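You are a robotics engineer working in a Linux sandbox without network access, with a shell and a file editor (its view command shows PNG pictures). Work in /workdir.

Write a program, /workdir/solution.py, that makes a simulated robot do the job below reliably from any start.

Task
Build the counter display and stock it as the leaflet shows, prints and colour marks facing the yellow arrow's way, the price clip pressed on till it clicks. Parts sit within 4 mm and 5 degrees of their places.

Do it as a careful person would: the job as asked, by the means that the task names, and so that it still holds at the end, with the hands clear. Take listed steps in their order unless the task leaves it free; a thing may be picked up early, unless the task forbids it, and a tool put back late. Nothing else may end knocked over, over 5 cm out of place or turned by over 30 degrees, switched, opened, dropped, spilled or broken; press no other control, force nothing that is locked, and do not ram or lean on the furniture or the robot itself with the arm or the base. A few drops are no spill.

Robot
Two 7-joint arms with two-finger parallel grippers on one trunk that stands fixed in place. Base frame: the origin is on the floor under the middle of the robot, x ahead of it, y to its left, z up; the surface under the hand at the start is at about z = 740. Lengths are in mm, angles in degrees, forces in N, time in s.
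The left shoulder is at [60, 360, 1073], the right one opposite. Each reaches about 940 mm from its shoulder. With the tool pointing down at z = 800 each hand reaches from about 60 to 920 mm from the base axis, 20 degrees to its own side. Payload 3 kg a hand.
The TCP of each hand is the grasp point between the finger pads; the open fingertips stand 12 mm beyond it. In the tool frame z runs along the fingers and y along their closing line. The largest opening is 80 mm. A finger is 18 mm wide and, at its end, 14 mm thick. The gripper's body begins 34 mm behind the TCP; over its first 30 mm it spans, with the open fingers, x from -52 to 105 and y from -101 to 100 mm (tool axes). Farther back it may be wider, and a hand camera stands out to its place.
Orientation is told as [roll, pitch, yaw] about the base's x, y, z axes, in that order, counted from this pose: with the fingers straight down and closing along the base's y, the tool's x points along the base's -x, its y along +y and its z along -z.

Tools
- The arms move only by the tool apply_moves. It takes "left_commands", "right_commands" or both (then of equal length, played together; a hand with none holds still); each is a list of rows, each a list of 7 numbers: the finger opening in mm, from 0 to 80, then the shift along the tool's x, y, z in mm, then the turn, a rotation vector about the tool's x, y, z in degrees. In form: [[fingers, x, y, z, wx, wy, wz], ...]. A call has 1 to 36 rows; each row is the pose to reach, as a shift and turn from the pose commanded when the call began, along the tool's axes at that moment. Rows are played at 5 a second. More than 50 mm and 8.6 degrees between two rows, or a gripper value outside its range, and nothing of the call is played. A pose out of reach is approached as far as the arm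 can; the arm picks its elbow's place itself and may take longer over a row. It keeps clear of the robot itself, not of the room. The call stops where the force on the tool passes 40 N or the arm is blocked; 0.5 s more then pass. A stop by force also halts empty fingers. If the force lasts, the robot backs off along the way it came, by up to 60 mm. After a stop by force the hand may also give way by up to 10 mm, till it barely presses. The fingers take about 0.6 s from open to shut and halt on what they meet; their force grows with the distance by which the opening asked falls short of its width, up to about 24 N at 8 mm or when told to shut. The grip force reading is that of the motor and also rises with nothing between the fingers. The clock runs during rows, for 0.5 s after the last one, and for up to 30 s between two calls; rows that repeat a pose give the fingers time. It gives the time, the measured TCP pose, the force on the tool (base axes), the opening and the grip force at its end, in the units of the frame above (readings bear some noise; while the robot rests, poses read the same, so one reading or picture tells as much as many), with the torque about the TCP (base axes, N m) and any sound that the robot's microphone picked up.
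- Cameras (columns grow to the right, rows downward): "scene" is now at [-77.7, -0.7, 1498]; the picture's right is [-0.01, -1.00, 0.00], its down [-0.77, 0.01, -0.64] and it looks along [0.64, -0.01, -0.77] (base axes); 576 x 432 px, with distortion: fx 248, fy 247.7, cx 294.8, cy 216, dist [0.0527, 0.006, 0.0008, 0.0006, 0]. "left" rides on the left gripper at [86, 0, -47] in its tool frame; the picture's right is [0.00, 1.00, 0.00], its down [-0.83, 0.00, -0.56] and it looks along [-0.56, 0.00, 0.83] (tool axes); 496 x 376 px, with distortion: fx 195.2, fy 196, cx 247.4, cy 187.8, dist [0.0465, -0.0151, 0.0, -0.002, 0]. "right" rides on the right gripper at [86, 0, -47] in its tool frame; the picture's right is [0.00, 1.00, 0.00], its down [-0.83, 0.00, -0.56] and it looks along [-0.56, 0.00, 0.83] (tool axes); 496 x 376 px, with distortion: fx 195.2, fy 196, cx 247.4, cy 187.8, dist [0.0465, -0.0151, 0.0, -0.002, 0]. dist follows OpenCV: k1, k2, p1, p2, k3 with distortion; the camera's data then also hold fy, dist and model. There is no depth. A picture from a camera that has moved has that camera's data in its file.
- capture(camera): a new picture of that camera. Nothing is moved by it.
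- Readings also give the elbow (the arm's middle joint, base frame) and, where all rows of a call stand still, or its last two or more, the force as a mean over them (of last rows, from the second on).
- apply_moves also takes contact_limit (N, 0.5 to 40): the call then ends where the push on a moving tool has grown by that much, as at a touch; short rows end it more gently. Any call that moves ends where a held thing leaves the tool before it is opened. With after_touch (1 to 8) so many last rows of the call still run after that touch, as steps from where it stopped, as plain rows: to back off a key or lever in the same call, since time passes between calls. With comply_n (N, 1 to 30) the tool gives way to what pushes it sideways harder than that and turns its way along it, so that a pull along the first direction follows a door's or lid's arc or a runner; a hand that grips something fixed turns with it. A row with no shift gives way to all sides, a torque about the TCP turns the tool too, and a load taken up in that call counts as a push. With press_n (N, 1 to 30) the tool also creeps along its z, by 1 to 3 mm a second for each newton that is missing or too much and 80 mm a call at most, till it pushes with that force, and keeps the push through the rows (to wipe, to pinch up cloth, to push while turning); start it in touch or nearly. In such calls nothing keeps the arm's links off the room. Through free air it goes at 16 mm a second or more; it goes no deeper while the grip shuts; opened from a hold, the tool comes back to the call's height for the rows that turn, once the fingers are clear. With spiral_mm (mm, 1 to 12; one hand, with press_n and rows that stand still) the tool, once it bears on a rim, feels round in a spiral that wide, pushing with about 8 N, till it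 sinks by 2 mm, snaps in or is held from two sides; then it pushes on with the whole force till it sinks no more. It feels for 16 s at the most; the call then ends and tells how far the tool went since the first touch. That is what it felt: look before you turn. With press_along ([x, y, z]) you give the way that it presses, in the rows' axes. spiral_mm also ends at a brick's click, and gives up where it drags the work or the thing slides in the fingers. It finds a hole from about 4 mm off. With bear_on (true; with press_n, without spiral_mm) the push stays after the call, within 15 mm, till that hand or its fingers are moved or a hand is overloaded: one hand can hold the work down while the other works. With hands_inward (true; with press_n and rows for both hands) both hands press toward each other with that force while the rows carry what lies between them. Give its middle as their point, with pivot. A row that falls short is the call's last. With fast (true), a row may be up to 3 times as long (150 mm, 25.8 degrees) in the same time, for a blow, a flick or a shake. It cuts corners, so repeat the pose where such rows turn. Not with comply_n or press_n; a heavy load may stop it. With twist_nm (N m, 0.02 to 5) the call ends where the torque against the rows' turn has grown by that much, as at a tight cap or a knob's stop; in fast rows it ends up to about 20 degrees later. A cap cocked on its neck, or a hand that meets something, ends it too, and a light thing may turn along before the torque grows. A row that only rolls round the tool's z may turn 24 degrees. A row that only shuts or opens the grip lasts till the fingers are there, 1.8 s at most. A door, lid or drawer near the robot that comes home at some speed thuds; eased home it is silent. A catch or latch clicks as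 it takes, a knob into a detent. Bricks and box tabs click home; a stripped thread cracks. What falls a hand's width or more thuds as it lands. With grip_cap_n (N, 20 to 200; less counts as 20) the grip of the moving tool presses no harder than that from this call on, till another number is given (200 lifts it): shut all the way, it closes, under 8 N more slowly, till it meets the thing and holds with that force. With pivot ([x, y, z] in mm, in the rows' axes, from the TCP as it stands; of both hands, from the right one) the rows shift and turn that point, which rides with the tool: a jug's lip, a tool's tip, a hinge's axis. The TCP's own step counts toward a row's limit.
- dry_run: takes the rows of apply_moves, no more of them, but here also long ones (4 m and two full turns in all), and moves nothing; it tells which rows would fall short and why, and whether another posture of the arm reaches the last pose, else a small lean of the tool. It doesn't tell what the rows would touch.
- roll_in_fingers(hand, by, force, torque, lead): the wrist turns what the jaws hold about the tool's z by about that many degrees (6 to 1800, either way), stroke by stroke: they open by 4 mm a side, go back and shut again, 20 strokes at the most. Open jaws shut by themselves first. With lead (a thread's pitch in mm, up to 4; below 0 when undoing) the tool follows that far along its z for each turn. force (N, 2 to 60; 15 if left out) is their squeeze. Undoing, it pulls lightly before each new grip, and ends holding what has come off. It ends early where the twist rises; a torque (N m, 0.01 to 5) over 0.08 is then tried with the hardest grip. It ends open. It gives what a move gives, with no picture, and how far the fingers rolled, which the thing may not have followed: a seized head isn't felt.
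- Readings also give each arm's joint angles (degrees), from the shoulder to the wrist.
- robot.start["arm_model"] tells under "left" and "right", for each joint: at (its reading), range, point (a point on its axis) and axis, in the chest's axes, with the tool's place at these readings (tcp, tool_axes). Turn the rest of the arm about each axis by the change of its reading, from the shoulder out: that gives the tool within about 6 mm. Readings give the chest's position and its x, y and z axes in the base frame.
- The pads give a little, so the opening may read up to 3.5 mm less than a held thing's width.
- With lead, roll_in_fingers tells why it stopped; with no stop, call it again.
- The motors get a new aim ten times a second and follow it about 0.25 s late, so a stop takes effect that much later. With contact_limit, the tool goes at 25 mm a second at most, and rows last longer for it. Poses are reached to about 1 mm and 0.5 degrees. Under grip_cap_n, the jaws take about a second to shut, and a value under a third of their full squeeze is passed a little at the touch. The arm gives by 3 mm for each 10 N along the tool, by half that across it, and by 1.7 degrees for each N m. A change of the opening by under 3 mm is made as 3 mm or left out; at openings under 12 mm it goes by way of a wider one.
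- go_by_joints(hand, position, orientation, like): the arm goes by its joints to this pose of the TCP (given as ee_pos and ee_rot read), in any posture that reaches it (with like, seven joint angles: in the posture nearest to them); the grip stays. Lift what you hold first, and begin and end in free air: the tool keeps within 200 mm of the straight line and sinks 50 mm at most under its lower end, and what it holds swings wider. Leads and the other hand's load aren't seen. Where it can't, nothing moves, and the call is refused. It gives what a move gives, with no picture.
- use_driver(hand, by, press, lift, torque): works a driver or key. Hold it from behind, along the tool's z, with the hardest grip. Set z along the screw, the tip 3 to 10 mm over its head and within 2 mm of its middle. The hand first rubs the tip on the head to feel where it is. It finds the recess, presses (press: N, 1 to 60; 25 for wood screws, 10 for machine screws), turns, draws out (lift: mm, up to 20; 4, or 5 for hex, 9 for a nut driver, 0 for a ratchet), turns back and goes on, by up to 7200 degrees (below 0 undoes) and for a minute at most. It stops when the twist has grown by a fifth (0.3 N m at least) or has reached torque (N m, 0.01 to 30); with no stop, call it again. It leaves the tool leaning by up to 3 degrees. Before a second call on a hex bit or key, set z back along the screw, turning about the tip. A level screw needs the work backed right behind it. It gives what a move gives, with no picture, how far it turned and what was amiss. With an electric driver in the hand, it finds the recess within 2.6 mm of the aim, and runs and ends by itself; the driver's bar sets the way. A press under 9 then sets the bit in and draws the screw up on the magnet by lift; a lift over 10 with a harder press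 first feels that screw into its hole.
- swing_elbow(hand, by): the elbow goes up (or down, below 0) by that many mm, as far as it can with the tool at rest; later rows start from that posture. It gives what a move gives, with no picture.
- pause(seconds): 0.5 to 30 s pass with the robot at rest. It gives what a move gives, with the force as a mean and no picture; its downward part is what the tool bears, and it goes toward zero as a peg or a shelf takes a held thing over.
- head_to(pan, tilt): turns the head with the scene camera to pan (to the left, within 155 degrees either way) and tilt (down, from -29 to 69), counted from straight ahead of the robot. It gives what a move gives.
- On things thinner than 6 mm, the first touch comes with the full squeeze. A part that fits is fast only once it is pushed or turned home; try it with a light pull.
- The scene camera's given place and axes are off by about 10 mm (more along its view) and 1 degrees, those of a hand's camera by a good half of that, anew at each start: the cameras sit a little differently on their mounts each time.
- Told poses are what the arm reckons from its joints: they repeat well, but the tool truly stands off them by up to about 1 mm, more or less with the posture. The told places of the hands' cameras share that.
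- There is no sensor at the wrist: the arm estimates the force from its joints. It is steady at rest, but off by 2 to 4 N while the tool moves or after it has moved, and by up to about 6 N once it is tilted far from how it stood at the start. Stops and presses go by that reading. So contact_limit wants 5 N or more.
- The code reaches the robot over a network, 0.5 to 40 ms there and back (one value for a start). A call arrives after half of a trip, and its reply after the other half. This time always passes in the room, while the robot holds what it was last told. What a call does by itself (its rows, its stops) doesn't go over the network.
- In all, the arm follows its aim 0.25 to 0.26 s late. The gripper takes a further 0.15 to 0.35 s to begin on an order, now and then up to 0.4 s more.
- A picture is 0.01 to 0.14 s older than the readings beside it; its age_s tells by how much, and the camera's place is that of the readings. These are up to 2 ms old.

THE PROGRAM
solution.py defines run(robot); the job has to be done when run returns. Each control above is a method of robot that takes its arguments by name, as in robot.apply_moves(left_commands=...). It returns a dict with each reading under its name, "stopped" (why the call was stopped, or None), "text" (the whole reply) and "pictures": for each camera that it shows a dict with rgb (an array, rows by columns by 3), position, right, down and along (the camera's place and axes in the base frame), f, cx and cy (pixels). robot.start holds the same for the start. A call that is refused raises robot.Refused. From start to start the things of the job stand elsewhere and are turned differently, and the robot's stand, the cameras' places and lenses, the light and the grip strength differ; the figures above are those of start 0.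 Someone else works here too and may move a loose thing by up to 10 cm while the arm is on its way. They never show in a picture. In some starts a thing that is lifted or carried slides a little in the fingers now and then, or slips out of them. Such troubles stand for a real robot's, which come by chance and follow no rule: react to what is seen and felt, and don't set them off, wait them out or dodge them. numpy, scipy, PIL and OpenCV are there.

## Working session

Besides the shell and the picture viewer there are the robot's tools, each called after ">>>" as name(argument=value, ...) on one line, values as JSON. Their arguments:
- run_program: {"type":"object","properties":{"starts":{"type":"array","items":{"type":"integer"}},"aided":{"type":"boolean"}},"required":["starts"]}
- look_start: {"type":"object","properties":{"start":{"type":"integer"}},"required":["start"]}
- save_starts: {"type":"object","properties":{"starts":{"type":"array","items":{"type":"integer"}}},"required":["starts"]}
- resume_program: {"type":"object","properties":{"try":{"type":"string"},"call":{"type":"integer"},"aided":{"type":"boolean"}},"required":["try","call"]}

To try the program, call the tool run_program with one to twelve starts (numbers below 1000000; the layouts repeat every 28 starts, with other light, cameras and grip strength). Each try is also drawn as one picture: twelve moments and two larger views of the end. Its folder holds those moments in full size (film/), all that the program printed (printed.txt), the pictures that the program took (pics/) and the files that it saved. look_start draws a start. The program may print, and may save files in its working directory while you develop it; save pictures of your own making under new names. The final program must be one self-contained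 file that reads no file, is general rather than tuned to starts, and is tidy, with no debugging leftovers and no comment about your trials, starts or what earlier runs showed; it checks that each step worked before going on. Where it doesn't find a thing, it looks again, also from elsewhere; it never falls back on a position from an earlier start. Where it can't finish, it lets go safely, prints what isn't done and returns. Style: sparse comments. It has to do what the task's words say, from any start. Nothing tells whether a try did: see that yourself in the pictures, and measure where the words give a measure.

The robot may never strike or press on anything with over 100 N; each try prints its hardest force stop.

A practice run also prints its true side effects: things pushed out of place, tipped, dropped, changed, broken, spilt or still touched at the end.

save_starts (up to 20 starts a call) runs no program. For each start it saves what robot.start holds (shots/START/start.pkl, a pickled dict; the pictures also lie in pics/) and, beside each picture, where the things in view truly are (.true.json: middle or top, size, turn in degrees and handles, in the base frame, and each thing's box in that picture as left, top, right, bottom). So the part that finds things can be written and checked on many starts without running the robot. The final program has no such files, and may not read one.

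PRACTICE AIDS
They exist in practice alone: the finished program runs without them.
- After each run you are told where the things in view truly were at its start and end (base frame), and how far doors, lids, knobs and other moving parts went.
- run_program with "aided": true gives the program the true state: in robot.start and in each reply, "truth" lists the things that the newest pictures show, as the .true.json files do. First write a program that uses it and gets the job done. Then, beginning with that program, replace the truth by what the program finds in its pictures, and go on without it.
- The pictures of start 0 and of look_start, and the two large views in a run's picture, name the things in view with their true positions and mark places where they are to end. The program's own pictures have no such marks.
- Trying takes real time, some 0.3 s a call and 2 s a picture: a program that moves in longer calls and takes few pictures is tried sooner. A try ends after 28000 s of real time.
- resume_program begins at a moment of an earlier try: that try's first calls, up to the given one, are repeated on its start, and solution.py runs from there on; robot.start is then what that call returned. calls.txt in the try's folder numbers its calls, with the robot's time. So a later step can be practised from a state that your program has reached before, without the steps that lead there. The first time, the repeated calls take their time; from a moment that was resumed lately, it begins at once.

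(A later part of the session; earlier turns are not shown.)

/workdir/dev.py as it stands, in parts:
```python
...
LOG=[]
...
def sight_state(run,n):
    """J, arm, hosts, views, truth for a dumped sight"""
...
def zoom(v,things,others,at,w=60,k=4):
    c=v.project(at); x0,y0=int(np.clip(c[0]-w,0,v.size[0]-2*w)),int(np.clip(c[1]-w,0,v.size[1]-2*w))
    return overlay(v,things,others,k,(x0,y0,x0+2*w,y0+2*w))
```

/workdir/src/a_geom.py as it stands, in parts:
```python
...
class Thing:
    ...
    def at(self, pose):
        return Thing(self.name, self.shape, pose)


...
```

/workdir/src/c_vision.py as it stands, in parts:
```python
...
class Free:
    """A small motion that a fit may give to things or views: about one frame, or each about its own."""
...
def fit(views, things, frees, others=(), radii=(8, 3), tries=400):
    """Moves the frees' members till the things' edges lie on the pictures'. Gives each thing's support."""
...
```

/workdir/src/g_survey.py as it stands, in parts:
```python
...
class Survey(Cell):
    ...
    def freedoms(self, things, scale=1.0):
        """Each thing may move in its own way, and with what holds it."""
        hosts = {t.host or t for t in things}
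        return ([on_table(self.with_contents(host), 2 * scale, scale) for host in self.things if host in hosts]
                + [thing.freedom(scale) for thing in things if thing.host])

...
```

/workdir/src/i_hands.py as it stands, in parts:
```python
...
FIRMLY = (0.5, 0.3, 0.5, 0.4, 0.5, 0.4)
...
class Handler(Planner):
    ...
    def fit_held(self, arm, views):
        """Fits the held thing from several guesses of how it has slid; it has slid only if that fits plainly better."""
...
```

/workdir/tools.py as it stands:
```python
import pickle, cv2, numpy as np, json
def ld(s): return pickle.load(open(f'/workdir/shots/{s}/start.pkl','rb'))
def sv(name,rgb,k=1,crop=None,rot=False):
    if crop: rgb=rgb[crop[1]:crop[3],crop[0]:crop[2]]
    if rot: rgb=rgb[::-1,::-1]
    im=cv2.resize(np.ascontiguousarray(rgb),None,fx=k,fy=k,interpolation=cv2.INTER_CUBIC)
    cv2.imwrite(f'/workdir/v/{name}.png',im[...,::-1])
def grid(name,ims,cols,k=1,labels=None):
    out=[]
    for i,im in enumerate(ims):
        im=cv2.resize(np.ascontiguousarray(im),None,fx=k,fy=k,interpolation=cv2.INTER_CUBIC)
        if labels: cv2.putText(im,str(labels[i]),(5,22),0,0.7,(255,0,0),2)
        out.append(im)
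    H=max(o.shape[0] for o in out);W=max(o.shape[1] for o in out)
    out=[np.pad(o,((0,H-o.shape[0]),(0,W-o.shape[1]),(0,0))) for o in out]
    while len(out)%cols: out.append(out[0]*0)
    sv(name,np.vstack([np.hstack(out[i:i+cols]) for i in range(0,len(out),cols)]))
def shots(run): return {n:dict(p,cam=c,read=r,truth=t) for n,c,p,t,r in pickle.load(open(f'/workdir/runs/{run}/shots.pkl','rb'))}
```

```bash
cd /workdir && cat src/j_job.py src/z_run.py && cat devrun.py devstate.py x3.py
```

```text
# ---------------------------------------------------------------- the job

MOST_GOES = 9


class Job(Handler):
    rack_eased = False

    def spanning(self, y, entry, rest):
        """The pose of a part that joins the wings: it meets them at one height and comes to rest at another."""
        left, right = sorted((apply(wing.pose, [0, y, entry]) for wing in self.wings),
                             key=lambda point: point @ self.base.pose[:3, 0])
        return frame(*(left + right)[:2] / 2, TABLE + FLOOR + rest, heading(right - left))

    def steps(self):
        """The parts in the leaflet's order, each with its seat."""
        base, wings, card = self.base, self.wings, (1, 0.7, 1, 1.5, 0.4, 0.3)
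        yield self.clip, Seat(lambda: base.pose @ frame(0, -108.6, 39), 21, [base], (2, 0.4, 1, 1, 1, 0.3), 15.5)
        for wing, side in zip(wings, (-1, 1)):
            yield wing, Seat(lambda s=side: base.pose @ frame(s * SIDE, 11.9, FLOOR), 32, [base],
                             (0.6, 0.8, 0.7, 0.3, 1.5, 0.3))
        yield self.brace, Seat(lambda: self.spanning(82.5, 89, 40), 49, [base, *wings], card)
        for kind, (y, z) in STEPS.items():
            yield self.part[f'{kind} tier'], Seat(lambda y=y, z=z: self.spanning(y, z + 26, z), 26, [base, *wings],
                                                  (1.5, 1, 0.7, 0.7, 0.3, 0.4))
        for kind, (colour, x) in itertools.product(('cream', 'serum', 'lip balm'), POCKETS.items()):
            tier = self.part[f'{kind} tier']
            yield self.part[f'{colour} {kind}'], Seat(lambda t=tier, x=x: t.pose @ frame(x, 0, 6), 20, [base, *self.tiers],
                                                      (0.8, 0.8, 1.5, 2, 2, 2))
        yield self.header, Seat(lambda: self.spanning(63.5, 200, 147), 53, [base, *wings], card)
        yield self.part['topper'], Seat(lambda: self.header.pose @ frame(75, 0, 99), 26, [base, self.header],
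                                        (1.5, 0.7, 1.5, 2, 2, 1.5), 21.5)

    def ways(self, thing, goal):
        """Ways to take a thing to its goal, each with one plan for every hand that holds it."""
        if thing is self.clip and thing.pose[2, 2] < 0.7:
            return self.relays(thing, goal)
        return [(plan,) for plan in self.plans(thing, goal) if plan.cost < 15]

    def slide(self, thing, plans):
        """Moves the rack, or a card along its slot, by gripping or by pushing it."""
        obstacles = self.obstacles(thing)
        plans = [plan for plan in sorted(plans, key=lambda plan: plan.cost) if self.clearance(
            plan.arm, [plan.pick @ plan.grasp.pose, plan.place @ plan.grasp.pose], obstacles, plan.grasp.opening) > 2]
        plan = self.choose(thing, plans, 0)
        if not plan:
            return False
        arm, host = plan.arm, thing.host
        by = (plan.place - plan.pick)[:3, 3] @ self.rack.pose[:3, :3] * [1, 1, 0]
        self.make_room(arm, [plan.place @ plan.grasp.pose])
        self.grip(thing, arm, plan.grasp, plan.pick)
        by, start = self.rack.pose[:3, :3] @ by, arm.aim
        things = {t: t.pose for t in self.with_contents(thing)}
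        slack = 0 if arm.held else PUSH_GAP * by / np.linalg.norm(by)
        lift = 2 if host and arm.held else 0
        end = shifted(start, by + slack)
        self.move(arm, raised(start, lift), raised(end, lift), end, step=5, rest=0, bearing=True, contact_limit=18)
        gone = (arm.pose - start)[:3, 3] * [1, 1, 0] - slack
        self.move(arm, shifted(arm.aim, -0.5 * slack), bearing=True)
        self.let_go(arm, plan.grasp.opening)
        thing.host = host
        for t, pose in things.items():
            t.pose = shifted(pose, gone)
        return True

    def cost_of(self, thing, goal):
        return min((way[0].cost for way in self.ways(thing, goal)), default=np.inf)

    def slide_header(self, thing, goal):
        """The header stands in the hand's way in the rack; it can slide along its slot."""
        header, start = self.header, self.header.pose
        if header not in self.things or header.host is not self.rack or thing is header:
            return False
        now, before, plans = apply(inv(self.rack.pose), start[:3, 3])[0], self.cost_of(thing, goal), []
        for x in (-100, 100, -88, -80, 80, -74):
            header.pose = end = self.rack.pose @ frame(x)
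            clear = header.corners[:, 0].min() > self.left.shoulder[0] + 100
            after = self.cost_of(thing, goal) if clear and abs(x - now) > 15 else np.inf
            header.pose = start
            if after < before - 1:
                plans += [plan._replace(cost=plan.cost + after)
                          for plan in self.plans(header, end, grasps_of('header') + pushing_grasps(np.sign(x - now)))]
        return self.slide(header, plans)

    def ease_rack(self, thing, goal):
        """The display stands in the hand's way at the rack; the rack can give a little."""
        rack, start, plans = self.rack, thing.pose, []
        if thing.host is not rack or self.rack_eased:
            return False
        before = self.cost_of(thing, goal)
        for far, way in itertools.product((25, 38), (90, 60, 120, 30, 150)):
            by = far * (rack.pose @ frame(yaw=way))[:3, 0]
            thing.pose = shifted(start, by)
            after = self.cost_of(thing, goal)
            thing.pose = start
            if after < before - 1:
                plans += [plan._replace(cost=plan.cost + after + far / 10)
                          for plan in self.plans(rack, shifted(rack.pose, by))]
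        self.rack_eased = self.slide(rack, plans)
        return self.rack_eased

    def draw_out(self, thing, goal):
        """Draws the lying clip with the fingertips to where there is room to grip it."""
        plan = thing is self.clip and thing.pose[2, 2] < 0.7 and self.choose(thing, self.drags(thing, goal), 0)
        if not plan:
            return False
        arm = plan.arm
        self.make_room(arm, [plan.place @ plan.grasp.pose])
        pose = self.approach(thing, arm, plan.grasp, plan.pick)
        if abs(self.lower(arm, raised(pose, -7), [(0, 12)], 5) - 7) < 3:
            pressed = raised(arm.pose, -1.3)
            self.move(arm, pressed, bearing=True)
            self.move(arm, shifted(pressed, (plan.place - plan.pick)[:3, 3]), step=4, bearing=True, contact_limit=25)
            thing.pose = shifted(thing.pose, (arm.pose - pressed)[:3, 3] * [1, 1, 0])
        self.move(arm, raised(arm.aim, 50), step=12)
        thing.sure = False
        return True

    def move_aside(self, thing, goal):
        """Sets a thing down where it can be gripped as its goal needs."""
        if thing in self.tiers:
            stops = [self.tray.pose @ frame(0, y, 0, yaw) for y in (66, 90, 120) for yaw in (0, 180)]
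        elif thing.name.endswith(tuple(SIZES)):
            stops = (spot @ frame(yaw=yaw) for spot in self.free_spots(thing) for yaw in range(0, 360, 45))
        else:
            return False
        plan = self.choose(thing, self.by_way_of(thing, goal, stops))
        if not plan:
            return False
        self.grip(thing, plan.arm, plan.grasp, plan.pick)
        self.lift(plan.arm)
        self.set_down(plan.arm, plan.grasp.opening, plan.place)
        return True

    def fetch(self, thing, seat):
        """Gets a thing into the hand that can put it in. Gives that hand's grasp and the thing's spin, or None."""
        if thing not in self.things:
            self.look_for(thing)
        elif not thing.host and not thing.sure:
            self.examine(thing)
        goal = seat.goal()
        ways = self.ways(thing, goal)
        first = self.choose(thing, [way[0] for way in ways], seat.depth + HOVER)
        if not first:
            remedies = self.move_aside, self.draw_out, self.slide_header, self.ease_rack
            if not any(remedy(thing, goal) for remedy in remedies):
                raise Trouble(f'there is no way to take the {thing.name}')
            return None
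        last = next(way[-1] for way in ways if way[0] is first)
        self.grip(thing, first.arm, first.grasp, first.pick)
        self.lift(first.arm)
        if last is not first:
            self.hand_over(first.arm, first.grasp.opening, last.arm, last.grasp, first.place)
        return last.arm, last.grasp, inv(goal) @ last.place

    def in_place(self, thing, seat, views):
        """Whether these views show a thing in its seat."""
        things = [thing, *(host for host in seat.hosts if host in self.things)]
        support, count = fit(views, things, self.freedoms(things), self.things, (6, 3))[thing]
        log('  placed',thing.name,'%.2f/%d'%(support,count))
        return (support > 0.2 or count < 15) and self.sits(thing, seat, 1.2)

    def install(self, thing, seat):
        hold = None
        for _ in range(MOST_GOES):
            try:
                hold = hold or self.fetch(thing, seat)
                if hold:
                    arm, grasp, spin = hold
                    self.insert(arm, grasp, seat, spin)
                    hold = None
                    if self.in_place(thing, seat, [self.picture(arm)]) or thing is self.clip:
                        return
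            except Moved as moved:
                log('  MOVED',moved)
                print(f'{moved}; looking for it again')
                hold = hold if hold and hold[0].held else None
                self.look_for(moved.thing)
        raise Trouble(f'the {thing.name} does not get to its place')

    def inspect(self):
        """Looks at the display from the front. Gives the parts that are not in their places."""
        points = grid_of(self.base.pose, (-120, 0, 120), (-110, 70), (40, 250))
        views = []
        for arm in self.arms:
            self.park(self.other(arm))
            views.append(self.look(arm, points, 290, azimuth=heading(self.base.pose[:, 1]) - 35 * arm.side, dip=42))
        parts = self.with_contents(self.base)
        supports = fit(views, parts, self.freedoms(parts), self.things, (5, 3))
        log('  inspect',' '.join('%s %.2f/%d'%(t.name[:8],*r) for t,r in supports.items()))
        return [thing for thing, seat in self.steps()
                if (supports[thing][0] < 0.15 and supports[thing][1] > 30) or not self.sits(thing, seat, 1.2)]

    def stand_down(self):
        """Puts down whatever is held and takes both hands away."""
        for arm in self.arms:
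            if arm.held:
                try:
                    self.set_down(arm, min(80, arm.width + 14), self.home)
                except (Trouble, Moved) as trouble:
                    print(trouble)
            if arm.held:
                self.lower(arm, at_height(arm.aim, TABLE + 10), [], 6)
                self.let_go(arm, min(80, arm.width + 14))
        for arm in self.arms:
            self.park(arm)


def run(robot):
    job = Job(robot)
    left = [thing for thing, _ in job.steps()]
    try:
        job.survey()
        for thing, seat in job.steps():
            job.install(thing, seat)
            left.remove(thing)
        left = job.inspect()
    except (Trouble, Moved, robot.Refused) as trouble:
        print(f'Stopped: {trouble}.')
    job.stand_down()
    print(f'Not in place: {", ".join(thing.name for thing in left)}.' if left else 'The display is built and stocked.')


# ---- dev wrapper
import pickle as _pk, time as _tm
np.set_printoptions(precision=1,suppress=True,linewidth=200)
_LOG=open('log.txt','a')
def log(*a): print(*a,file=_LOG,flush=True)
def pstr(P):
    r=Rotation.from_matrix(P[:3,:3]).as_euler('xyz',degrees=True)
    return '(%.1f %.1f %.1f | %.1f %.1f %.1f)'%(*P[:3,3],r[2],r[1],r[0])
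class Spy:
    def __init__(s,r): s.r=r; s.start=r.start; s.Refused=r.Refused; s.n=0; s.last=r.start; s.np=0
    def fill(s):
        s.start=dict(s.start,pictures={h:s.r.capture(camera=h)['pictures'][h] for h in('left','right')}); return s
    def __getattr__(s,name):
        f=getattr(s.r,name)
        def g(**kw):
            t=_tm.time(); o=f(**kw); s.n+=1
            if name=='capture':
                p=dict(o['pictures'][kw['camera']]); p['rgb']=np.array(p['rgb']); p['cam']=kw['camera']; p['truth']=o.get('truth')
                p['read']={k:v for k,v in s.last.items() if k not in('pictures','text','truth')}
                _pk.dump(p,open('p%03d.pkl'%s.np,'wb')); log('#%d capture %s -> p%03d'%(s.n,kw['camera'],s.np)); s.np+=1
            elif name=='dry_run': log('#%d dry'%s.n,o['text'][:150].replace('\n',' '))
            else:
                s.last=o; h=kw.get('hand') or ('left' if 'left_commands' in kw else 'right')
                snd=[l for l in o['text'].split('\n') if l.startswith('heard')]
                log('#%d %s %s t%.0f n%d'%(s.n,name[:5],h[0],o['time'],len(kw.get(h+'_commands',[]))),o[h+'_ee_pos'],o[h+'_ee_rot'][::-1],'w',o[h+'_grip_width'],'F',o[h+'_wrist_force'],{k:v for k,v in kw.items() if 'commands' not in k and k not in('position','orientation','like')} or '',(o['stopped'] or '')[:STOPLEN],*snd)
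            return o
        return g
STOPLEN=60
import os,traceback
def save_state(J,tag):
    st=dict(table=J.table,n=J.robot.n,np=J.robot.np,things=[(t.name,t.pose,t.host and t.host.name,t.play,t.sure) for t in J.things],arms=[(a.mount,a.camera,a.asked,a.aim,a.moves) for a in J.arms],
            last={k:v for k,v in J.robot.last.items() if k not in('pictures','truth')},model=J.robot.start['arm_model'],held=[(a.held and a.held.name,a.grip,getattr(a,'width',0)) for a in J.arms],
            over=[(v.image,v.pose) for v in getattr(J,'overviews',[])])
    _pk.dump(st,open('state_%s.pkl'%tag,'wb'))
def load_state(J,path):
    st=_pk.load(open(path,'rb'))
    for n,p,h,pl,*su in st['things']: J.put(J.part[n],p,h and J.part[h],pl); J.part[n].sure=(su or [True])[0]
    L=J.part['leaflet']
    if L.pose[2,2]>.99: L.pose=L.pose@frame(0,0,5,roll=-30.7)
    for a,s in zip(J.arms,st['arms']): a.mount,a.camera,a.asked,a.aim,a.moves=s
    J.robot.n=st['n']; J.overviews=[]; J.table=st.get('table',J.table)
    for a,(im,p) in zip(J.arms,st['over']):
        v=View(J.robot.start['pictures'][a.name],a.name,np.eye(4),[],J.table); v.image,v.pose=im,p; J.overviews.append(v)

_sight=Job.sight
def _sight2(J,arm,hosts,views):
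    d=dict(np=J.robot.np,nv=len(views),cams=[v.camera for v in views],arm=arm.name,held=arm.held.name,hosts=[h.name for h in hosts],grip=arm.grip,poses=[a.pose for a in J.arms],joints=[a.joints for a in J.arms],
        things=[(t.name,t.pose,t.host and t.host.name,t.play) for t in J.things],shape=(arm.held.shape.high-arm.held.shape.low)/(arm.held.usual.high-arm.held.usual.low))
    r=_sight(J,arm,hosts,views); d['after']={t.name:t.pose for t in J.things}
    _pk.dump(d,open('sight_%03d.pkl'%d['np'],'wb')); return r
Job.sight=_sight2
def run(robot):
    J=Job(Spy(robot).fill() if RESUME else Spy(robot))
    try:
        if RESUME: load_state(J,'/workdir/runs/%s/state_%d.pkl'%RESUME); J.robot.n+=2
        else: J.survey()
        for i,(thing,seat) in enumerate(J.steps()):
            if RESUME and i<RESUME[1]: continue
            if i>STOP: break
            save_state(J,i); log('== step',i,thing.name,'call',J.robot.n)
            J.install(thing,seat)
        else:
            save_state(J,50); log('== step 50 inspect call',J.robot.n)
            log('NOTE inspect',[t.name for t in J.inspect()])
            J.stand_down(); log('DONE')
    except Exception as e: log('FAIL',repr(e),' < '.join('%s:%d'%(f.name,f.lineno) for f in traceback.extract_tb(e.__traceback__)[::-1])); save_state(J,99)
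```

```bash
cd /workdir && cat src/c_vision.py
```

```text
# ---------------------------------------------------------------- pictures

def light(facing):
    return 0.56 + 0.44 * np.clip(facing[..., 2], -0.3, 1)


def shade(material, facing):
    return PALETTE[material] * light(facing)[..., None]


def within(outline, points):
    """Which points lie over a convex outline."""
    return (points[..., :2] @ outline.equations[:, :2].T < -outline.equations[:, 2]).all(-1)


def camera_pose(picture):
    left, _, right = np.linalg.svd(np.array([picture['right'], picture['down'], picture['along']], float).T)
    pose = np.eye(4)
    pose[:3, :3], pose[:3, 3] = left @ right, picture['position']
    return pose


class View:
    """A picture with its camera's pose and the hands that stood in front of it."""

    def __init__(self, picture, camera, mount, hands, table):
        self.told = camera_pose(picture)
        self.pose = self.told @ mount
        self.camera, self.hands, self.table = camera, hands, table
        self.focal = np.array([picture['f'], picture.get('fy', picture['f'])])
        self.centre = np.array([picture['cx'], picture['cy']])
        self.lens = np.array(picture.get('dist', np.zeros(5)), float)
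        self.image = np.asarray(picture['rgb'], np.float32)
        self.size = np.array(self.image.shape[1::-1])
        self.image = self.image * self.gain()

    def gain(self):
        """Brings the table top to its usual colour."""
        pixels = np.mgrid[4:self.size[0]:6, 4:self.size[1]:6].reshape(2, -1).T
        rays = self.rays(pixels)
        depth, owner, _, _ = cast(self.pose[:3, 3], rays, self.hands)
        bare = (owner < 0) & within(self.table, self.pose[:3, 3] + rays * depth[:, None])
        seen = cv2.blur(self.image, (3, 3))[pixels[:, 1], pixels[:, 0]] + 1
        table = PALETTE[MATERIAL['table']]
        tint = np.log(seen / table)
        level = tint.mean(1)
        tint -= level[:, None]
        weight = bare & (level > -0.9) & (level < 0.45)
        if weight.sum() < 30:
            return np.ones(3, np.float32)
        tint, level = tint[weight], level[weight]
        tries = tint[::max(1, len(tint) // 150)]
        votes = np.exp(-((tint[:, None] - tries) ** 2).sum(2) / 0.002).sum(0) * np.exp(-(tries ** 2).sum(1) / 0.06)
        close = ((tint - tries[votes.argmax()]) ** 2).sum(1) < 0.003
        return np.exp(-np.median(tint[close], 0) - np.percentile(level[close], 60)).astype(np.float32)

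    def distort(self, xy):
        k1, k2, p1, p2, k3 = self.lens
        x, y = xy[..., 0], xy[..., 1]
        r = np.minimum(x * x + y * y, 3.5)
        return np.stack([x * k + 2 * p1 * x * y + p2 * (r + 2 * x * x),
                         y * k + 2 * p2 * x * y + p1 * (r + 2 * y * y)], -1)

    def project(self, points, pose=None):
        local = apply(inv(self.pose if pose is None else pose), points)
        xy = np.where(local[..., 2:] > 8, local[..., :2] / np.maximum(local[..., 2:], 8), 9.0)
        return self.distort(np.clip(xy, -9, 9)) * self.focal + self.centre

    def rays(self, pixels):
        seen = (pixels - self.centre) / self.focal
        xy = seen.copy()
        for _ in range(5):
            xy += seen - self.distort(xy)
        rays = np.c_[xy, np.ones(len(xy))] @ self.pose[:3, :3].T
        return rays / np.linalg.norm(rays, axis=1)[:, None]

    def inside(self, pixels, border=2):
        return ((pixels >= border) & (pixels <= self.size - 1 - border)).all(-1)

    def sample(self, pixels, image=None):
        pixels = np.ascontiguousarray(pixels, np.float32)
        return cv2.remap(self.image if image is None else image, pixels, None, cv2.INTER_CUBIC,
                         borderMode=cv2.BORDER_REPLICATE)


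class Edges:
    """Points on the edges that some things should show in a view, and the steps in colour found near them."""

    PITCH = 0.5

    def __init__(self, view, things, others, radius, spacing=3.5):
        self.view = view
        eye = view.pose[:3, 3]
        found = [self.points_of(thing, eye, spacing) for thing in things]
        owner = np.concatenate([np.full(len(f[0]), i) for i, f in enumerate(found)])
        local, along, edge, share = (np.concatenate([f[i] for f in found]) for i in range(4))
        points = np.vstack([apply(t.pose, f[0]) for t, f in zip(things, found)])
        pixels = view.project(points)
        tangent = view.project(points + 0.5 * along) - pixels
        normal = tangent[:, ::-1] * [1, -1] / (np.linalg.norm(tangent, axis=1)[:, None] + 1e-9)
        keep = np.flatnonzero(view.inside(pixels, 5))
        probes = pixels[keep] + np.array([0, -0.9, 0.9, -3, 3])[:, None, None] * normal[keep]
        rays = view.rays(probes.reshape(-1, 2))
        depth, body, material, facing = (a.reshape(5, len(keep), *a.shape[1:])
                                         for a in cast(eye, rays, [*things, *others, *view.hands]))
        before, after = self.colours(probes, body, material, facing)
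        if len(keep):
            room = (body < 0) & ~within(view.table, eye + depth[..., None] * rays.reshape(5, -1, 3))
            before, after = np.where(room[1:3, :, None], view.sample(probes[3:]), [before, after])
        step = np.linalg.norm(after - before, axis=1)
        good = ((depth[0] > np.linalg.norm(points[keep] - eye, axis=1) - 0.8) & (step > 22)
                & (material != MATERIAL['hand']).all(0))
        keep, before, after, step = keep[good], before[good], after[good], step[good]
        order = np.unique(np.c_[np.round(pixels[keep] / 0.8), owner[keep]], axis=0, return_index=True)[1]
        keep, before, after, step = keep[order], before[order], after[order], step[order]
        self.owner, self.local, self.pixels, self.normal = owner[keep], local[keep], pixels[keep], normal[keep]
        self.edge, self.share = edge[keep], share[keep]
        self.find_steps(before, after, step, radius)

    def colours(self, probes, body, material, facing):
        """The colours to expect on both sides of each point: a face is as bright as it looks near its edges."""
        usual = light(facing[1:3])
        if not probes.size:
            return PALETTE[material[1:3]]
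        key = ((body * 32 + material) * 125 + (np.rint(2 * facing) + 2) @ [25, 5, 1]).ravel()
        face = np.unique(key, return_inverse=True)[1].reshape(body.shape)
        seen, own = self.view.sample(probes[3:]), PALETTE[material[3:]]
        level = np.clip(seen.sum(-1) / own.sum(-1), 0.3, 1.25)
        weight = likeness(seen, own * level[..., None], 0.2) * (face[3:] == face[1:3])
        total, count = (np.bincount(face[3:].ravel(), w.ravel(), face.max() + 1)[face[1:3]] for w in (weight * level, weight))
        return PALETTE[material[1:3]] * ((total + 2 * usual) / (count + 2))[..., None]

    def points_of(self, thing, eye, spacing):
        shape = thing.shape
        start, span = shape.ends[:, 0], shape.ends[:, 1] - shape.ends[:, 0]
        to_eye = apply(inv(thing.pose), eye) - start
        front = (shape.faces @ to_eye[..., None])[..., 0] > 0
        ends = np.clip(self.view.project(apply(thing.pose, shape.ends)), -300, 800)
        length = np.linalg.norm(ends[:, 1] - ends[:, 0], axis=1)
        counts = np.where(np.where(shape.smooth, front[:, 0] != front[:, 1], front.any(1)),
                          np.floor(length / spacing + np.arange(len(length)) * 0.618 % 1), 0).astype(int)
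        edge = np.repeat(np.arange(len(counts)), counts)
        share = (np.arange(len(edge)) - np.repeat(np.cumsum(counts) - counts, counts) + 0.5) / counts[edge]
        along = span[edge] / np.linalg.norm(span[edge], axis=1)[:, None]
        return start[edge] + share[:, None] * span[edge], along @ thing.pose[:3, :3].T, edge, share

    def find_steps(self, before, after, step, radius):
        half = int(np.ceil(radius / self.PITCH)) + 6
        offsets = np.arange(-half, half + 1) * self.PITCH
        self.offsets = offsets[5:-5]
        if not len(step):
            self.strength = self.place = np.zeros((0, len(self.offsets)))
            return
        line = self.pixels[:, None] + offsets[:, None] * self.normal[:, None]
        aside = self.normal[:, None, ::-1] * [1, -1]
        profile = sum(self.view.sample(line + k * aside) for k in (-1, 0, 1)) / 3
        way = (after - before) / step[:, None]
        slope = cv2.filter2D((profile @ way[..., None])[..., 0].astype(np.float32), -1,
                             np.array([[-0.25, -0.5, 0, 0.5, 0.25]], np.float32))
        left, peak, right = slope[:, 4:-6], slope[:, 5:-5], slope[:, 6:-4]
        alike = likeness(profile[:, 2:-8], before[:, None]) * likeness(profile[:, 8:-2], after[:, None])
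        strength = np.clip((peak - 2.5) / (0.2 * step[:, None] + 2), 0, 1) * (0.25 + 0.75 * np.sqrt(alike))
        self.strength = np.where((peak > left) & (peak >= right) & self.view.inside(line[:, 5:-5]), strength, 0)
        self.place = self.offsets + self.PITCH * np.clip(
            (right - left) / (2 * np.maximum(2 * peak - left - right, 1e-3)), -0.5, 0.5)


def likeness(seen, expected, tolerance=0.3):
    """How well colours agree, mostly by their tint."""
    ratio = np.log((np.maximum(seen, 0) + 15) / (expected + 15))
    level = ratio.mean(-1)
    return np.exp(-((ratio - level[..., None]) ** 2).sum(-1) / tolerance ** 2 - (level / 0.9) ** 2)


class Free:
    """A small motion that a fit may give to things or views: about one frame, or each about its own."""

    def __init__(self, members, sigma, about=None):
        self.members, self.about = list(members), about
        self.axes = np.flatnonzero(sigma)
        self.sigma = np.array(sigma, float)[self.axes]
        self.value = np.zeros(6)
        self.spread = np.array(sigma, float)

    def move(self, pose, value):
        if self.about is None:
            return pose @ twist(value)
        return self.about @ twist(value) @ inv(self.about) @ pose


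def on_table(things, shift, turn, about=None):
    return Free(things, [shift, shift, 0, 0, 0, turn], frame(*(things[0].middle if about is None else about)))


def fit(views, things, frees, others=(), radii=(8, 3), tries=400):
    """Moves the frees' members till the things' edges lie on the pictures'. Gives each thing's support."""
    others = [t for t in others if t not in things]
    first = {m: m.pose for m in [*views, *things, *(m for f in frees for m in f.members)]}
    slots = np.cumsum([0] + [len(f.axes) for f in frees])
    sigma = np.concatenate([f.sigma for f in frees] + [[]])

    def pose_of(member, state):
        pose = first[member]
        for free, start in zip(frees, slots):
            if member in free.members:
                value = np.zeros(6)
                value[free.axes] = (state * sigma)[start:start + len(free.axes)]
                pose = free.move(pose, value)
        return pose

    def slopes(edges, state):
        out = np.zeros((len(edges.owner), len(state)))
        for number in np.unique(edges.owner):
            rows, thing = np.flatnonzero(edges.owner == number), things[number]
            for free, start in zip(frees, slots):
                if thing in free.members or edges.view in free.members:
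                    for k in range(start, start + len(free.axes)):
                        nudged = state.copy()
                        nudged[k] += 0.02 / sigma[k]
                        pixels = edges.view.project(apply(pose_of(thing, nudged), edges.local[rows]),
                                                    pose_of(edges.view, nudged))
                        out[rows, k] = ((pixels - edges.pixels[rows]) * edges.normal[rows]).sum(1) * sigma[k] / 0.02
        return out

    state = np.zeros(len(sigma))
    for stage, radius in enumerate(radii):
        sets = [Edges(view, things, others, radius, 5 if radius > 6 else 3.5) for view in views]
        strength, place = np.vstack([e.strength for e in sets]), np.vstack([e.place for e in sets])
        jacobian = np.vstack([slopes(e, state) for e in sets])
        starts = [np.zeros(len(state))]
        if stage == 0 and tries and len(state) and len(strength):
            starts += promising(jacobian, strength, tries)
        step, match, information = max((settle(jacobian, strength, place, state, s, radius) for s in starts),
                                       key=lambda r: r[1].sum() - 2 * ((state + r[0]) ** 2).sum())
        state = state + step
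        for member in first:
            member.pose = pose_of(member, state)
    spread = np.sqrt(np.diag(np.linalg.inv(information))) * sigma
    for free, start in zip(frees, slots):
        free.value[free.axes] = (state * sigma)[start:start + len(free.axes)]
        free.spread[free.axes] = spread[start:start + len(free.axes)]
    owner = np.concatenate([e.owner for e in sets])
    return {t: (match[owner == i].sum() / ((owner == i).sum() + 3), int((owner == i).sum()))
            for i, t in enumerate(things)}


def promising(jacobian, strength, tries):
    """The few random steps that bring most edges near a step in colour."""
    some = slice(None, None, 1 + len(strength) // 500)
    wide = cv2.blur(cv2.dilate(strength[some].astype(np.float32), np.ones((1, 5))), (3, 1))
    wide = np.pad(wide, ((0, 0), (1, 1)))
    random = np.random.default_rng(0)
    steps = random.normal(size=(tries, jacobian.shape[1]))
    for scale in (0.3, 0.12, 0):
        index = np.clip(np.rint(steps @ jacobian[some].T / Edges.PITCH) + wide.shape[1] // 2, 0, wide.shape[1] - 1)
        best = steps[np.argsort(-wide[np.arange(len(wide)), index.astype(int)].sum(1))[:8]]
        steps = np.vstack([best, np.repeat(best, tries // 16, 0)
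                           + scale * random.normal(size=(tries // 16 * 8, best.shape[1]))])
    return list(best[[0, 4]])


def settle(jacobian, strength, place, state, step, radius):
    order = np.argsort(-strength, axis=1)[:, :5]
    strength, place = np.take_along_axis(strength, order, 1), np.take_along_axis(place, order, 1)
    information = np.eye(len(state))
    for width in np.r_[np.geomspace(1.5 if step.any() else radius / 2, 0.6, 7), 0.6, 0.6, 0.6]:
        weight = strength * np.exp(-0.5 * ((place - (jacobian @ step)[:, None]) / width) ** 2)
        total = weight.sum(1)
        goal = (weight * place).sum(1) / (total + 1e-9)
        weighted = jacobian * (total / (total + 0.25) / (width ** 2 + 0.6))[:, None]
        information = weighted.T @ jacobian + np.eye(len(state))
        step = np.linalg.solve(information, weighted.T @ goal - state)
    near = np.exp(-0.5 * ((place - (jacobian @ step)[:, None]) / 0.8) ** 2)
    return step, (strength * near).max(1, initial=0), information
```

```bash
cd /workdir && ls runs | tail -8 && grep -h "held still" runs/029_start*/log.txt | awk '{d=$5-$3; if (d>0.04) print}' | head -40; cat t22.py; cat an.py
```

```text
028_start7
028_start9
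029_start11
029_start12
029_start13
029_start15
029_start16
029_start8
  held still 0.43 slid 0.54 [ 0.7  1.1 -0.6  1.4 -1.4  0.3]
  held still 0.49 slid 0.53 [ 1.4  0.   1.7 -1.3 -0.   0.3]
  held still 0.28 slid 0.63 [-0.   1.3  0.1 -1.2  0.1  0.1]
  held still 0.50 slid 0.69 [ 0.8  1.3  0.2 -1.4 -0.   0. ]
  held still 0.37 slid 0.69 [-0.1  1.3  0.1 -1.5 -0.1  0.2]
  held still 0.58 slid 0.69 [-1.8  0.4 -0.2  0.3  0.7  0.1]
  held still 0.45 slid 0.67 [-1.2 -0.   1.1 -0.2  4.9 -0.1]
  held still 0.51 slid 0.68 [ 2.1  0.3 -1.6  0.2 -4.6 -0.2]
  held still 0.57 slid 0.68 [-1.3  0.   0.7  0.1  4.2 -0.1]
  held still 0.52 slid 0.65 [-1.1  0.   0.8  0.1  4.5 -0. ]
  held still 0.48 slid 0.55 [-1.3  0.   1.   0.1  4.3  0. ]
  held still 0.25 slid 0.57 [-1.5  0.3 -2.  -0.3 -2.2 -0.7]
  held still 0.44 slid 0.54 [-1.8  0.2  1.4  0.2  5.1  0. ]
  held still 0.57 slid 0.73 [-0.9 -0.1  3.1 -0.1 -0.5  0. ]
  held still 0.35 slid 0.45 [-1.7  0.1  2.  -0.3  1.5  0.1]
  held still 0.58 slid 0.70 [-2.5  0.1  1.6  0.3  4.3 -0.3]
  held still 0.42 slid 0.47 [-1.2  0.1  0.5  0.3  1.3 -0.4]
  held still 0.45 slid 0.55 [-1.4 -0.1  0.4 -0.2  3.1 -0.2]
  held still 0.51 slid 0.57 [-1.1  0.2  0.1  0.1  1.8  0.1]
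from dev import *
import sys
NAMES={'wing':'stepped wing','brace':'back brace','header':'header card','topper':'round topper','tier':None,'cream':'cream carton','serum':'serum bottle','balm':'lip balm carton','clip':'price clip'}
def err(t,pose,T):
    nm=NAMES[t.name.split()[-1]] or t.name; c=[q for q in T or [] if q['name']==nm]; m=apply(pose,t.usual.middle)
    c=[q for q in c if np.linalg.norm(m-q['centre'])<25]
    if not c: return None
    q=min(c,key=lambda q:np.linalg.norm(m-q['centre'])); return np.r_[(m-q['centre'])@pose[:3,:3],np.degrees(np.arccos(min(1,pose[2,2]))),q['tilt']]
if __name__=='__main__':
  P=all_parts(); S=collections.defaultdict(list)
  for f in sorted(glob.glob('/workdir/runs/%s*/sight_*.pkl'%sys.argv[1])):
    d=pickle.load(open(f,'rb')); T=pickle.load(open(f.replace('sight_%03d'%d['np'],'p%03d'%(d['np']-1)),'rb'))['truth']; t=P[d['held']]
    e0=err(t,{n:p for n,p,*_ in d['things']}[t.name],T); e1=err(t,d['after'][t.name],T)
    if e1 is None or e0 is None: continue
    S[t.name.split()[-1]].append(np.r_[e0,e1])
    if abs(e1[:3]).max()>1.8 or abs(e0[:3]).max()>1.8 or abs(e1[3]-e1[4])>2.5 or e1[4]>2: print(f.split('/')[-2][4:],d['np'],t.name,e0.round(1),e1[:4].round(1))
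  for k,v in S.items(): v=np.array(v); print(k,len(v),'before',np.median(v[:,:3],0).round(1),'after',np.median(v[:,5:8],0).round(1),np.median(abs(v[:,5:8]),0).round(1))
# anomalies only
import sys,glob,re
for pre in sys.argv[1:]:
  for d in sorted(glob.glob(f'/workdir/runs/{pre}*')):
    try: L=open(d+'/log.txt').read().split('\n')
    except: print(d,'no log'); continue
    print('#####',d.split('/')[-1]); step='survey'; ev=[]; t=0
    def flush():
        if ev: print(' ',step,'|','; '.join(ev)[:420])
    for l in L:
        m=re.search(r' t(\d+) n',l)
        if m: t=m.group(1)
        if l.startswith('== step'): flush(); ev=[]; step=l[8:].replace('call ','@'); continue
        if l.startswith(('FAIL','DONE')): ev.insert(0,l[:230]+' t'+str(t))
        elif 'MOVED' in l or 'no watcher' in l or 'set down' in l or 'NOTE' in l: ev.append(l.strip())
        elif 'lowered' in l:
            if float(l.split()[-1])>2.5: ev.append('left '+l.split()[-1])
        elif l.startswith('#') and 'dry' not in l[:12]:
            if 'heard' in l and 'snap' not in l: ev.append(l.split()[0]+' '+l[l.index('heard'):][:50])
            elif re.search(r'stopped|short|blocked',l) and not re.search(r"contact_limit': [568]\}",l): ev.append(l.split()[0]+' '+l[l.rindex(']')+1:].strip()[:70])
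        elif l.startswith('  sight'):
            v=[float(x) for x in l[l.index('[')+1:l.index(']')].split()]; s=float(l[l.index(']'):].split('/')[0].split()[-1])
            if max(map(abs,v[:3]))>3 or max(map(abs,v[3:]))>3.5 or s<.35: ev.append('slid %s %.2f'%(' '.join('%.0f'%x for x in v),s))
        elif l.startswith('  recheck'):
            v=[float(x) for x in l[l.index('[')+1:l.index(']')].split()]; s=float(l[:l.index('[')].split()[-1])
            if max(map(abs,v[:3]))>3 or s<.35: ev.append('rechk %s %.2f'%(' '.join('%.0f'%x for x in v),s))
        elif l.startswith('  sits'):
            v=[float(x) for x in l[l.index('[')+1:l.index(']')].split()]
            if max(v[:3])>2.5 or max(v[3:])>3.5: ev.append('sits %s'%(' '.join('%.0f'%x for x in v)))
    flush()
```

```bash
cd /workdir && cat dev.py && cat lg.sh
```

```text
import warnings; warnings.filterwarnings('ignore','Gimbal')
import glob, pickle, time, json
from tools import sv, grid, shots, ld
for f in sorted(glob.glob('/workdir/src/[a-y]_*.py')): exec(compile(open(f).read(),f,'exec'))
np.set_printoptions(precision=2,suppress=True,linewidth=170)
T0=ConvexHull(rectangle(200,1000,-750,750))
def tpose(r,h): return frame(*r[h+'_ee_pos'],*r[h+'_ee_rot'][::-1])@DOWN
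def mkview(p,mount=None,read=None,cam=None,table=None):
    r=read or p['read']; cam=cam or p['cam']
    hands=[Thing(h,hand_shape(round(r[h+'_grip_width'])),tpose(r,h)) for h in('left','right')]
    return View(p,cam,np.eye(4) if mount is None else mount,hands,table or T0)
def overlay(v,things,others=(),k=2,crop=None,flip=True):
    e=Edges(v,things,[o for o in others if o not in things],3,2.0)
    im=cv2.resize(np.clip(v.image,0,255).astype('u1'),None,fx=k,fy=k,interpolation=cv2.INTER_CUBIC)
    m=(e.strength*np.exp(-.5*(e.place/.8)**2)).max(1,initial=0)
    for p,q in zip(e.pixels,m): cv2.circle(im,tuple(int(round(c)) for c in (p+.5)*k-.5),0 if k<3 else 1,(0,255,0) if q>.3 else (255,0,0),-1)
    if crop is not None: im=im[int(crop[1]*k):int(crop[3]*k),int(crop[0]*k):int(crop[2]*k)]
    return im[::-1,::-1] if flip and v.camera!='scene' else im
def render(v,things):
    px=np.mgrid[0:v.size[1],0:v.size[0]].reshape(2,-1).T[:,::-1].astype(float)
    d,o,m,f=cast(v.pose[:3,3],v.rays(px),things+v.hands)
    return shade(m,f).reshape(v.size[1],v.size[0],3).astype('u1'),m.reshape(v.size[::-1]),f[:,2].reshape(v.size[::-1])
def pstr(P):
    r=Rotation.from_matrix(P[:3,:3]).as_euler('xyz',degrees=True)
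    return '(%.1f %.1f %.1f | yaw %.2f p %.2f r %.2f)'%(*P[:3,3],r[2],r[1],r[0])
def fitdims(builder,kw,things,views,others,iters=3,prior=1.5):
    """fit builder's keyword dims given poses"""
    kw=dict(kw); names=list(kw)
    for it in range(iters):
        sh=[builder(i,**kw) for i in range(len(things))]
        for t,s in zip(things,sh): t.shape=s
        sets=[Edges(v,things,[o for o in others if o not in things],4,2.5) for v in views]
        J=[]
        alt=[[builder(i,**dict(kw,**{n:kw[n]+ (.002 if abs(kw[n])<1 and kw[n]!=0 else .05)})) for i in range(len(things))] for n in names]
        for e in sets:
            j=np.zeros((len(e.owner),len(names)))
            for i,t in enumerate(things):
                r=e.owner==i
                for k in range(len(names)):
                    en=alt[k][i].ends[e.edge[r]]; P=en[:,0]+e.share[r,None]*(en[:,1]-en[:,0])
                    j[r,k]=((e.view.project(apply(t.pose,P))-e.pixels[r])*e.normal[r]).sum(1)/.05*prior
            J.append(j)
        st,m,inf=settle(np.vstack(J),np.vstack([e.strength for e in sets]),np.vstack([e.place for e in sets]),np.zeros(len(names)),np.zeros(len(names)),3)
        for n,s in zip(names,st): kw[n]+=s*prior*(.04 if abs(kw[n])<1 and kw[n]!=0 else 1)
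    for i,t in enumerate(things): t.shape=builder(i,**kw)
    print(things[0].name,', '.join('%s=%.2f(%.2f)'%(n,kw[n],s) for n,s in zip(names,np.sqrt(np.diag(np.linalg.inv(inf)))*prior)),'match %.2f'%m.mean())
    return kw
def defaults(f):
    import inspect
    return {k:p.default for k,p in inspect.signature(f).parameters.items() if p.default is not inspect._empty}
LOG=[]
def log(*a): LOG.append(' '.join(map(str,a)))
class Fake:
    class Refused(Exception): pass
    def __init__(s,st): s.start=st
    def dry_run(s,**k): return {'text':''}
def truth(s): return json.load(open(f'/workdir/shots/{s%28}/pics/000_scene.true.json'))['things']
def off(P,mid,T,name):
    c=[t for t in T if t['name']==name]; m=apply(P,mid)
    if not c: return None
    t=min(c,key=lambda t:np.linalg.norm(m-t['centre'])); return np.r_[m-t['centre'],wrap(heading(P[:,0])-t['yaw'])]
def pics(run): return [pickle.load(open(f,'rb')) for f in sorted(glob.glob(f'/workdir/runs/{run}/p[0-9]*.pkl'))]
def pic(run,i): return pickle.load(open(f'/workdir/runs/{run}/p{i:03d}.pkl','rb'))
def show(run,idx,cols=4,k=.7,name='a'): grid(name,[pic(run,i)['rgb'][::-1,::-1] for i in idx],cols,k,labels=list(idx))

def offline(run,tag,last=None):
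    run=glob.glob(f'/workdir/runs/{run}*')[0]
    st=pickle.load(open(f'{run}/state_{tag}.pkl','rb')); s0=ld(0)
    start={**s0,**st.get('last',{}),**(last or {})}
    J=Job(Fake(start))
    for n,p,h,pl,*su in st['things']: J.put(J.part[n],p,h and J.part[h],pl)
    L=J.part['leaflet']
    if L.pose[2,2]>.99: L.pose=L.pose@frame(0,0,5,roll=-30.7)
    for a,s in zip(J.arms,st['arms']): a.mount,a.camera,a.asked,a.aim,a.moves=s
    for a,(n,g,w) in zip(J.arms,st.get('held',[])): a.held,a.grip,a.width=n and J.part[n],g,w
    J.overviews=[]; J.table=st.get('table',J.table)
    for a,(im,p) in zip(J.arms,st['over']):
        v=View(s0['pictures'][a.name],a.name,np.eye(4),[],J.table); v.image,v.pose=im,p; J.overviews.append(v)
    return J
def sight_state(run,n):
    """J, arm, hosts, views, truth for a dumped sight"""
    run=glob.glob(f'/workdir/runs/{run}*')[0]; d=pickle.load(open(f'{run}/sight_{n:03d}.pkl','rb')); J=offline(run.split('/')[-1],0); J.things=[]
    for nm,p,h,pl in d['things']: J.put(J.part[nm],p,h and J.part[h],pl)
    arm=getattr(J,d['arm']); views=[]
    for a,p,j in zip(J.arms,d['poses'],d['joints']): a.pose,a.joints=p,j
    arm.held,arm.grip=J.part[d['held']],d['grip']
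    if abs(d['shape']-1).max()>1e-6: arm.held.shape=joined((arm.held.usual,np.diag([*d['shape'],1])))
    for i in range(n-d['nv'],n):
        p=pickle.load(open(f'{run}/p{i:03d}.pkl','rb'))
        for a in J.arms: a.opening=p['read'][a.name+'_grip_width']
        a=getattr(J,p['cam']); o=J.other(a); views.append(View(p,a.name,a.mount,[a.hand(),o.hand(),o.forearm(o.joints)],J.table))
    return J,arm,[J.part[h] for h in d['hosts']],views,p['truth'],d
def zoom(v,things,others,at,w=60,k=4):
    c=v.project(at); x0,y0=int(np.clip(c[0]-w,0,v.size[0]-2*w)),int(np.clip(c[1]-w,0,v.size[1]-2*w))
    return overlay(v,things,others,k,(x0,y0,x0+2*w,y0+2*w))
#!/bin/bash
f=$(ls -d runs/$1*)/log.txt
grep -v -E "^#[0-9]+ (dry every|capture)" $f | awk '/dry.*short/{n++; next} {if(n){print "  (" n " short dry runs)"; n=0}} !/^#/ || /stopped|heard|short|swing|go_by/' | sed -E "s/\{'contact_limit': ([0-9]+)\} stopped in (row [0-9]+).*/cl\1 STOP \2/; s/array//g; s/  +/ /g" | cut -c1-${2:-190}
```

```bash
cd /workdir && cat > t23.py <<'E'
from dev import *
ims=[]
for run,n in (('029_start12',104),('029_start13',116)):
    J,arm,hosts,views,T,d=sight_state(run,n)
    t=arm.held; p0=t.pose
    wob=[Free([v],[1,1,1,.15,.15,.15]) for v in views if v.camera!=arm.name]
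    fit(views,hosts,[*J.freedoms(hosts),*wob],J.things,(9,4))
    others=[o for o in J.things if o is not t]
    still=t.at(t.pose); r=fit(views,[still],[Free([still],FIRMLY,arm.pose)],others,(3,2.5),0)
    print(run,r[still],[fit([v],[still],[],others,(2.5,),0)[still] for v in views])
    LOG.clear(); J.fit_held(arm,views); print(LOG,[fit([v],[t],[],others,(2.5,),0)[t] for v in views])
    for v in views:
        for th in (still,t): ims.append(zoom(v,[th],others,th.middle,w=45 if v.camera==arm.name else 30,k=4 if v.camera==arm.name else 6))
grid('a',ims,4,1)
E
python t23.py
```

```text
029_start12 (np.float64(0.5721179150133292), 206) [(np.float64(0.5256704115240773), 23), (np.float64(0.5693046027606404), 183)]
['  held still 0.57 slid 0.68 [-1.27  0.04  0.75  0.07  4.2  -0.08]'] [(np.float64(0.43596489206585654), 24), (np.float64(0.7499845594720873), 174)]
029_start13 (np.float64(0.4362773361013345), 199) [(np.float64(0.5359097660425093), 16), (np.float64(0.4184451966696831), 184)]
['  held still 0.44 slid 0.54 [-1.84  0.17  1.38  0.23  5.05  0.03]'] [(np.float64(0.5310665738891456), 18), (np.float64(0.6110185602531545), 158)]
```

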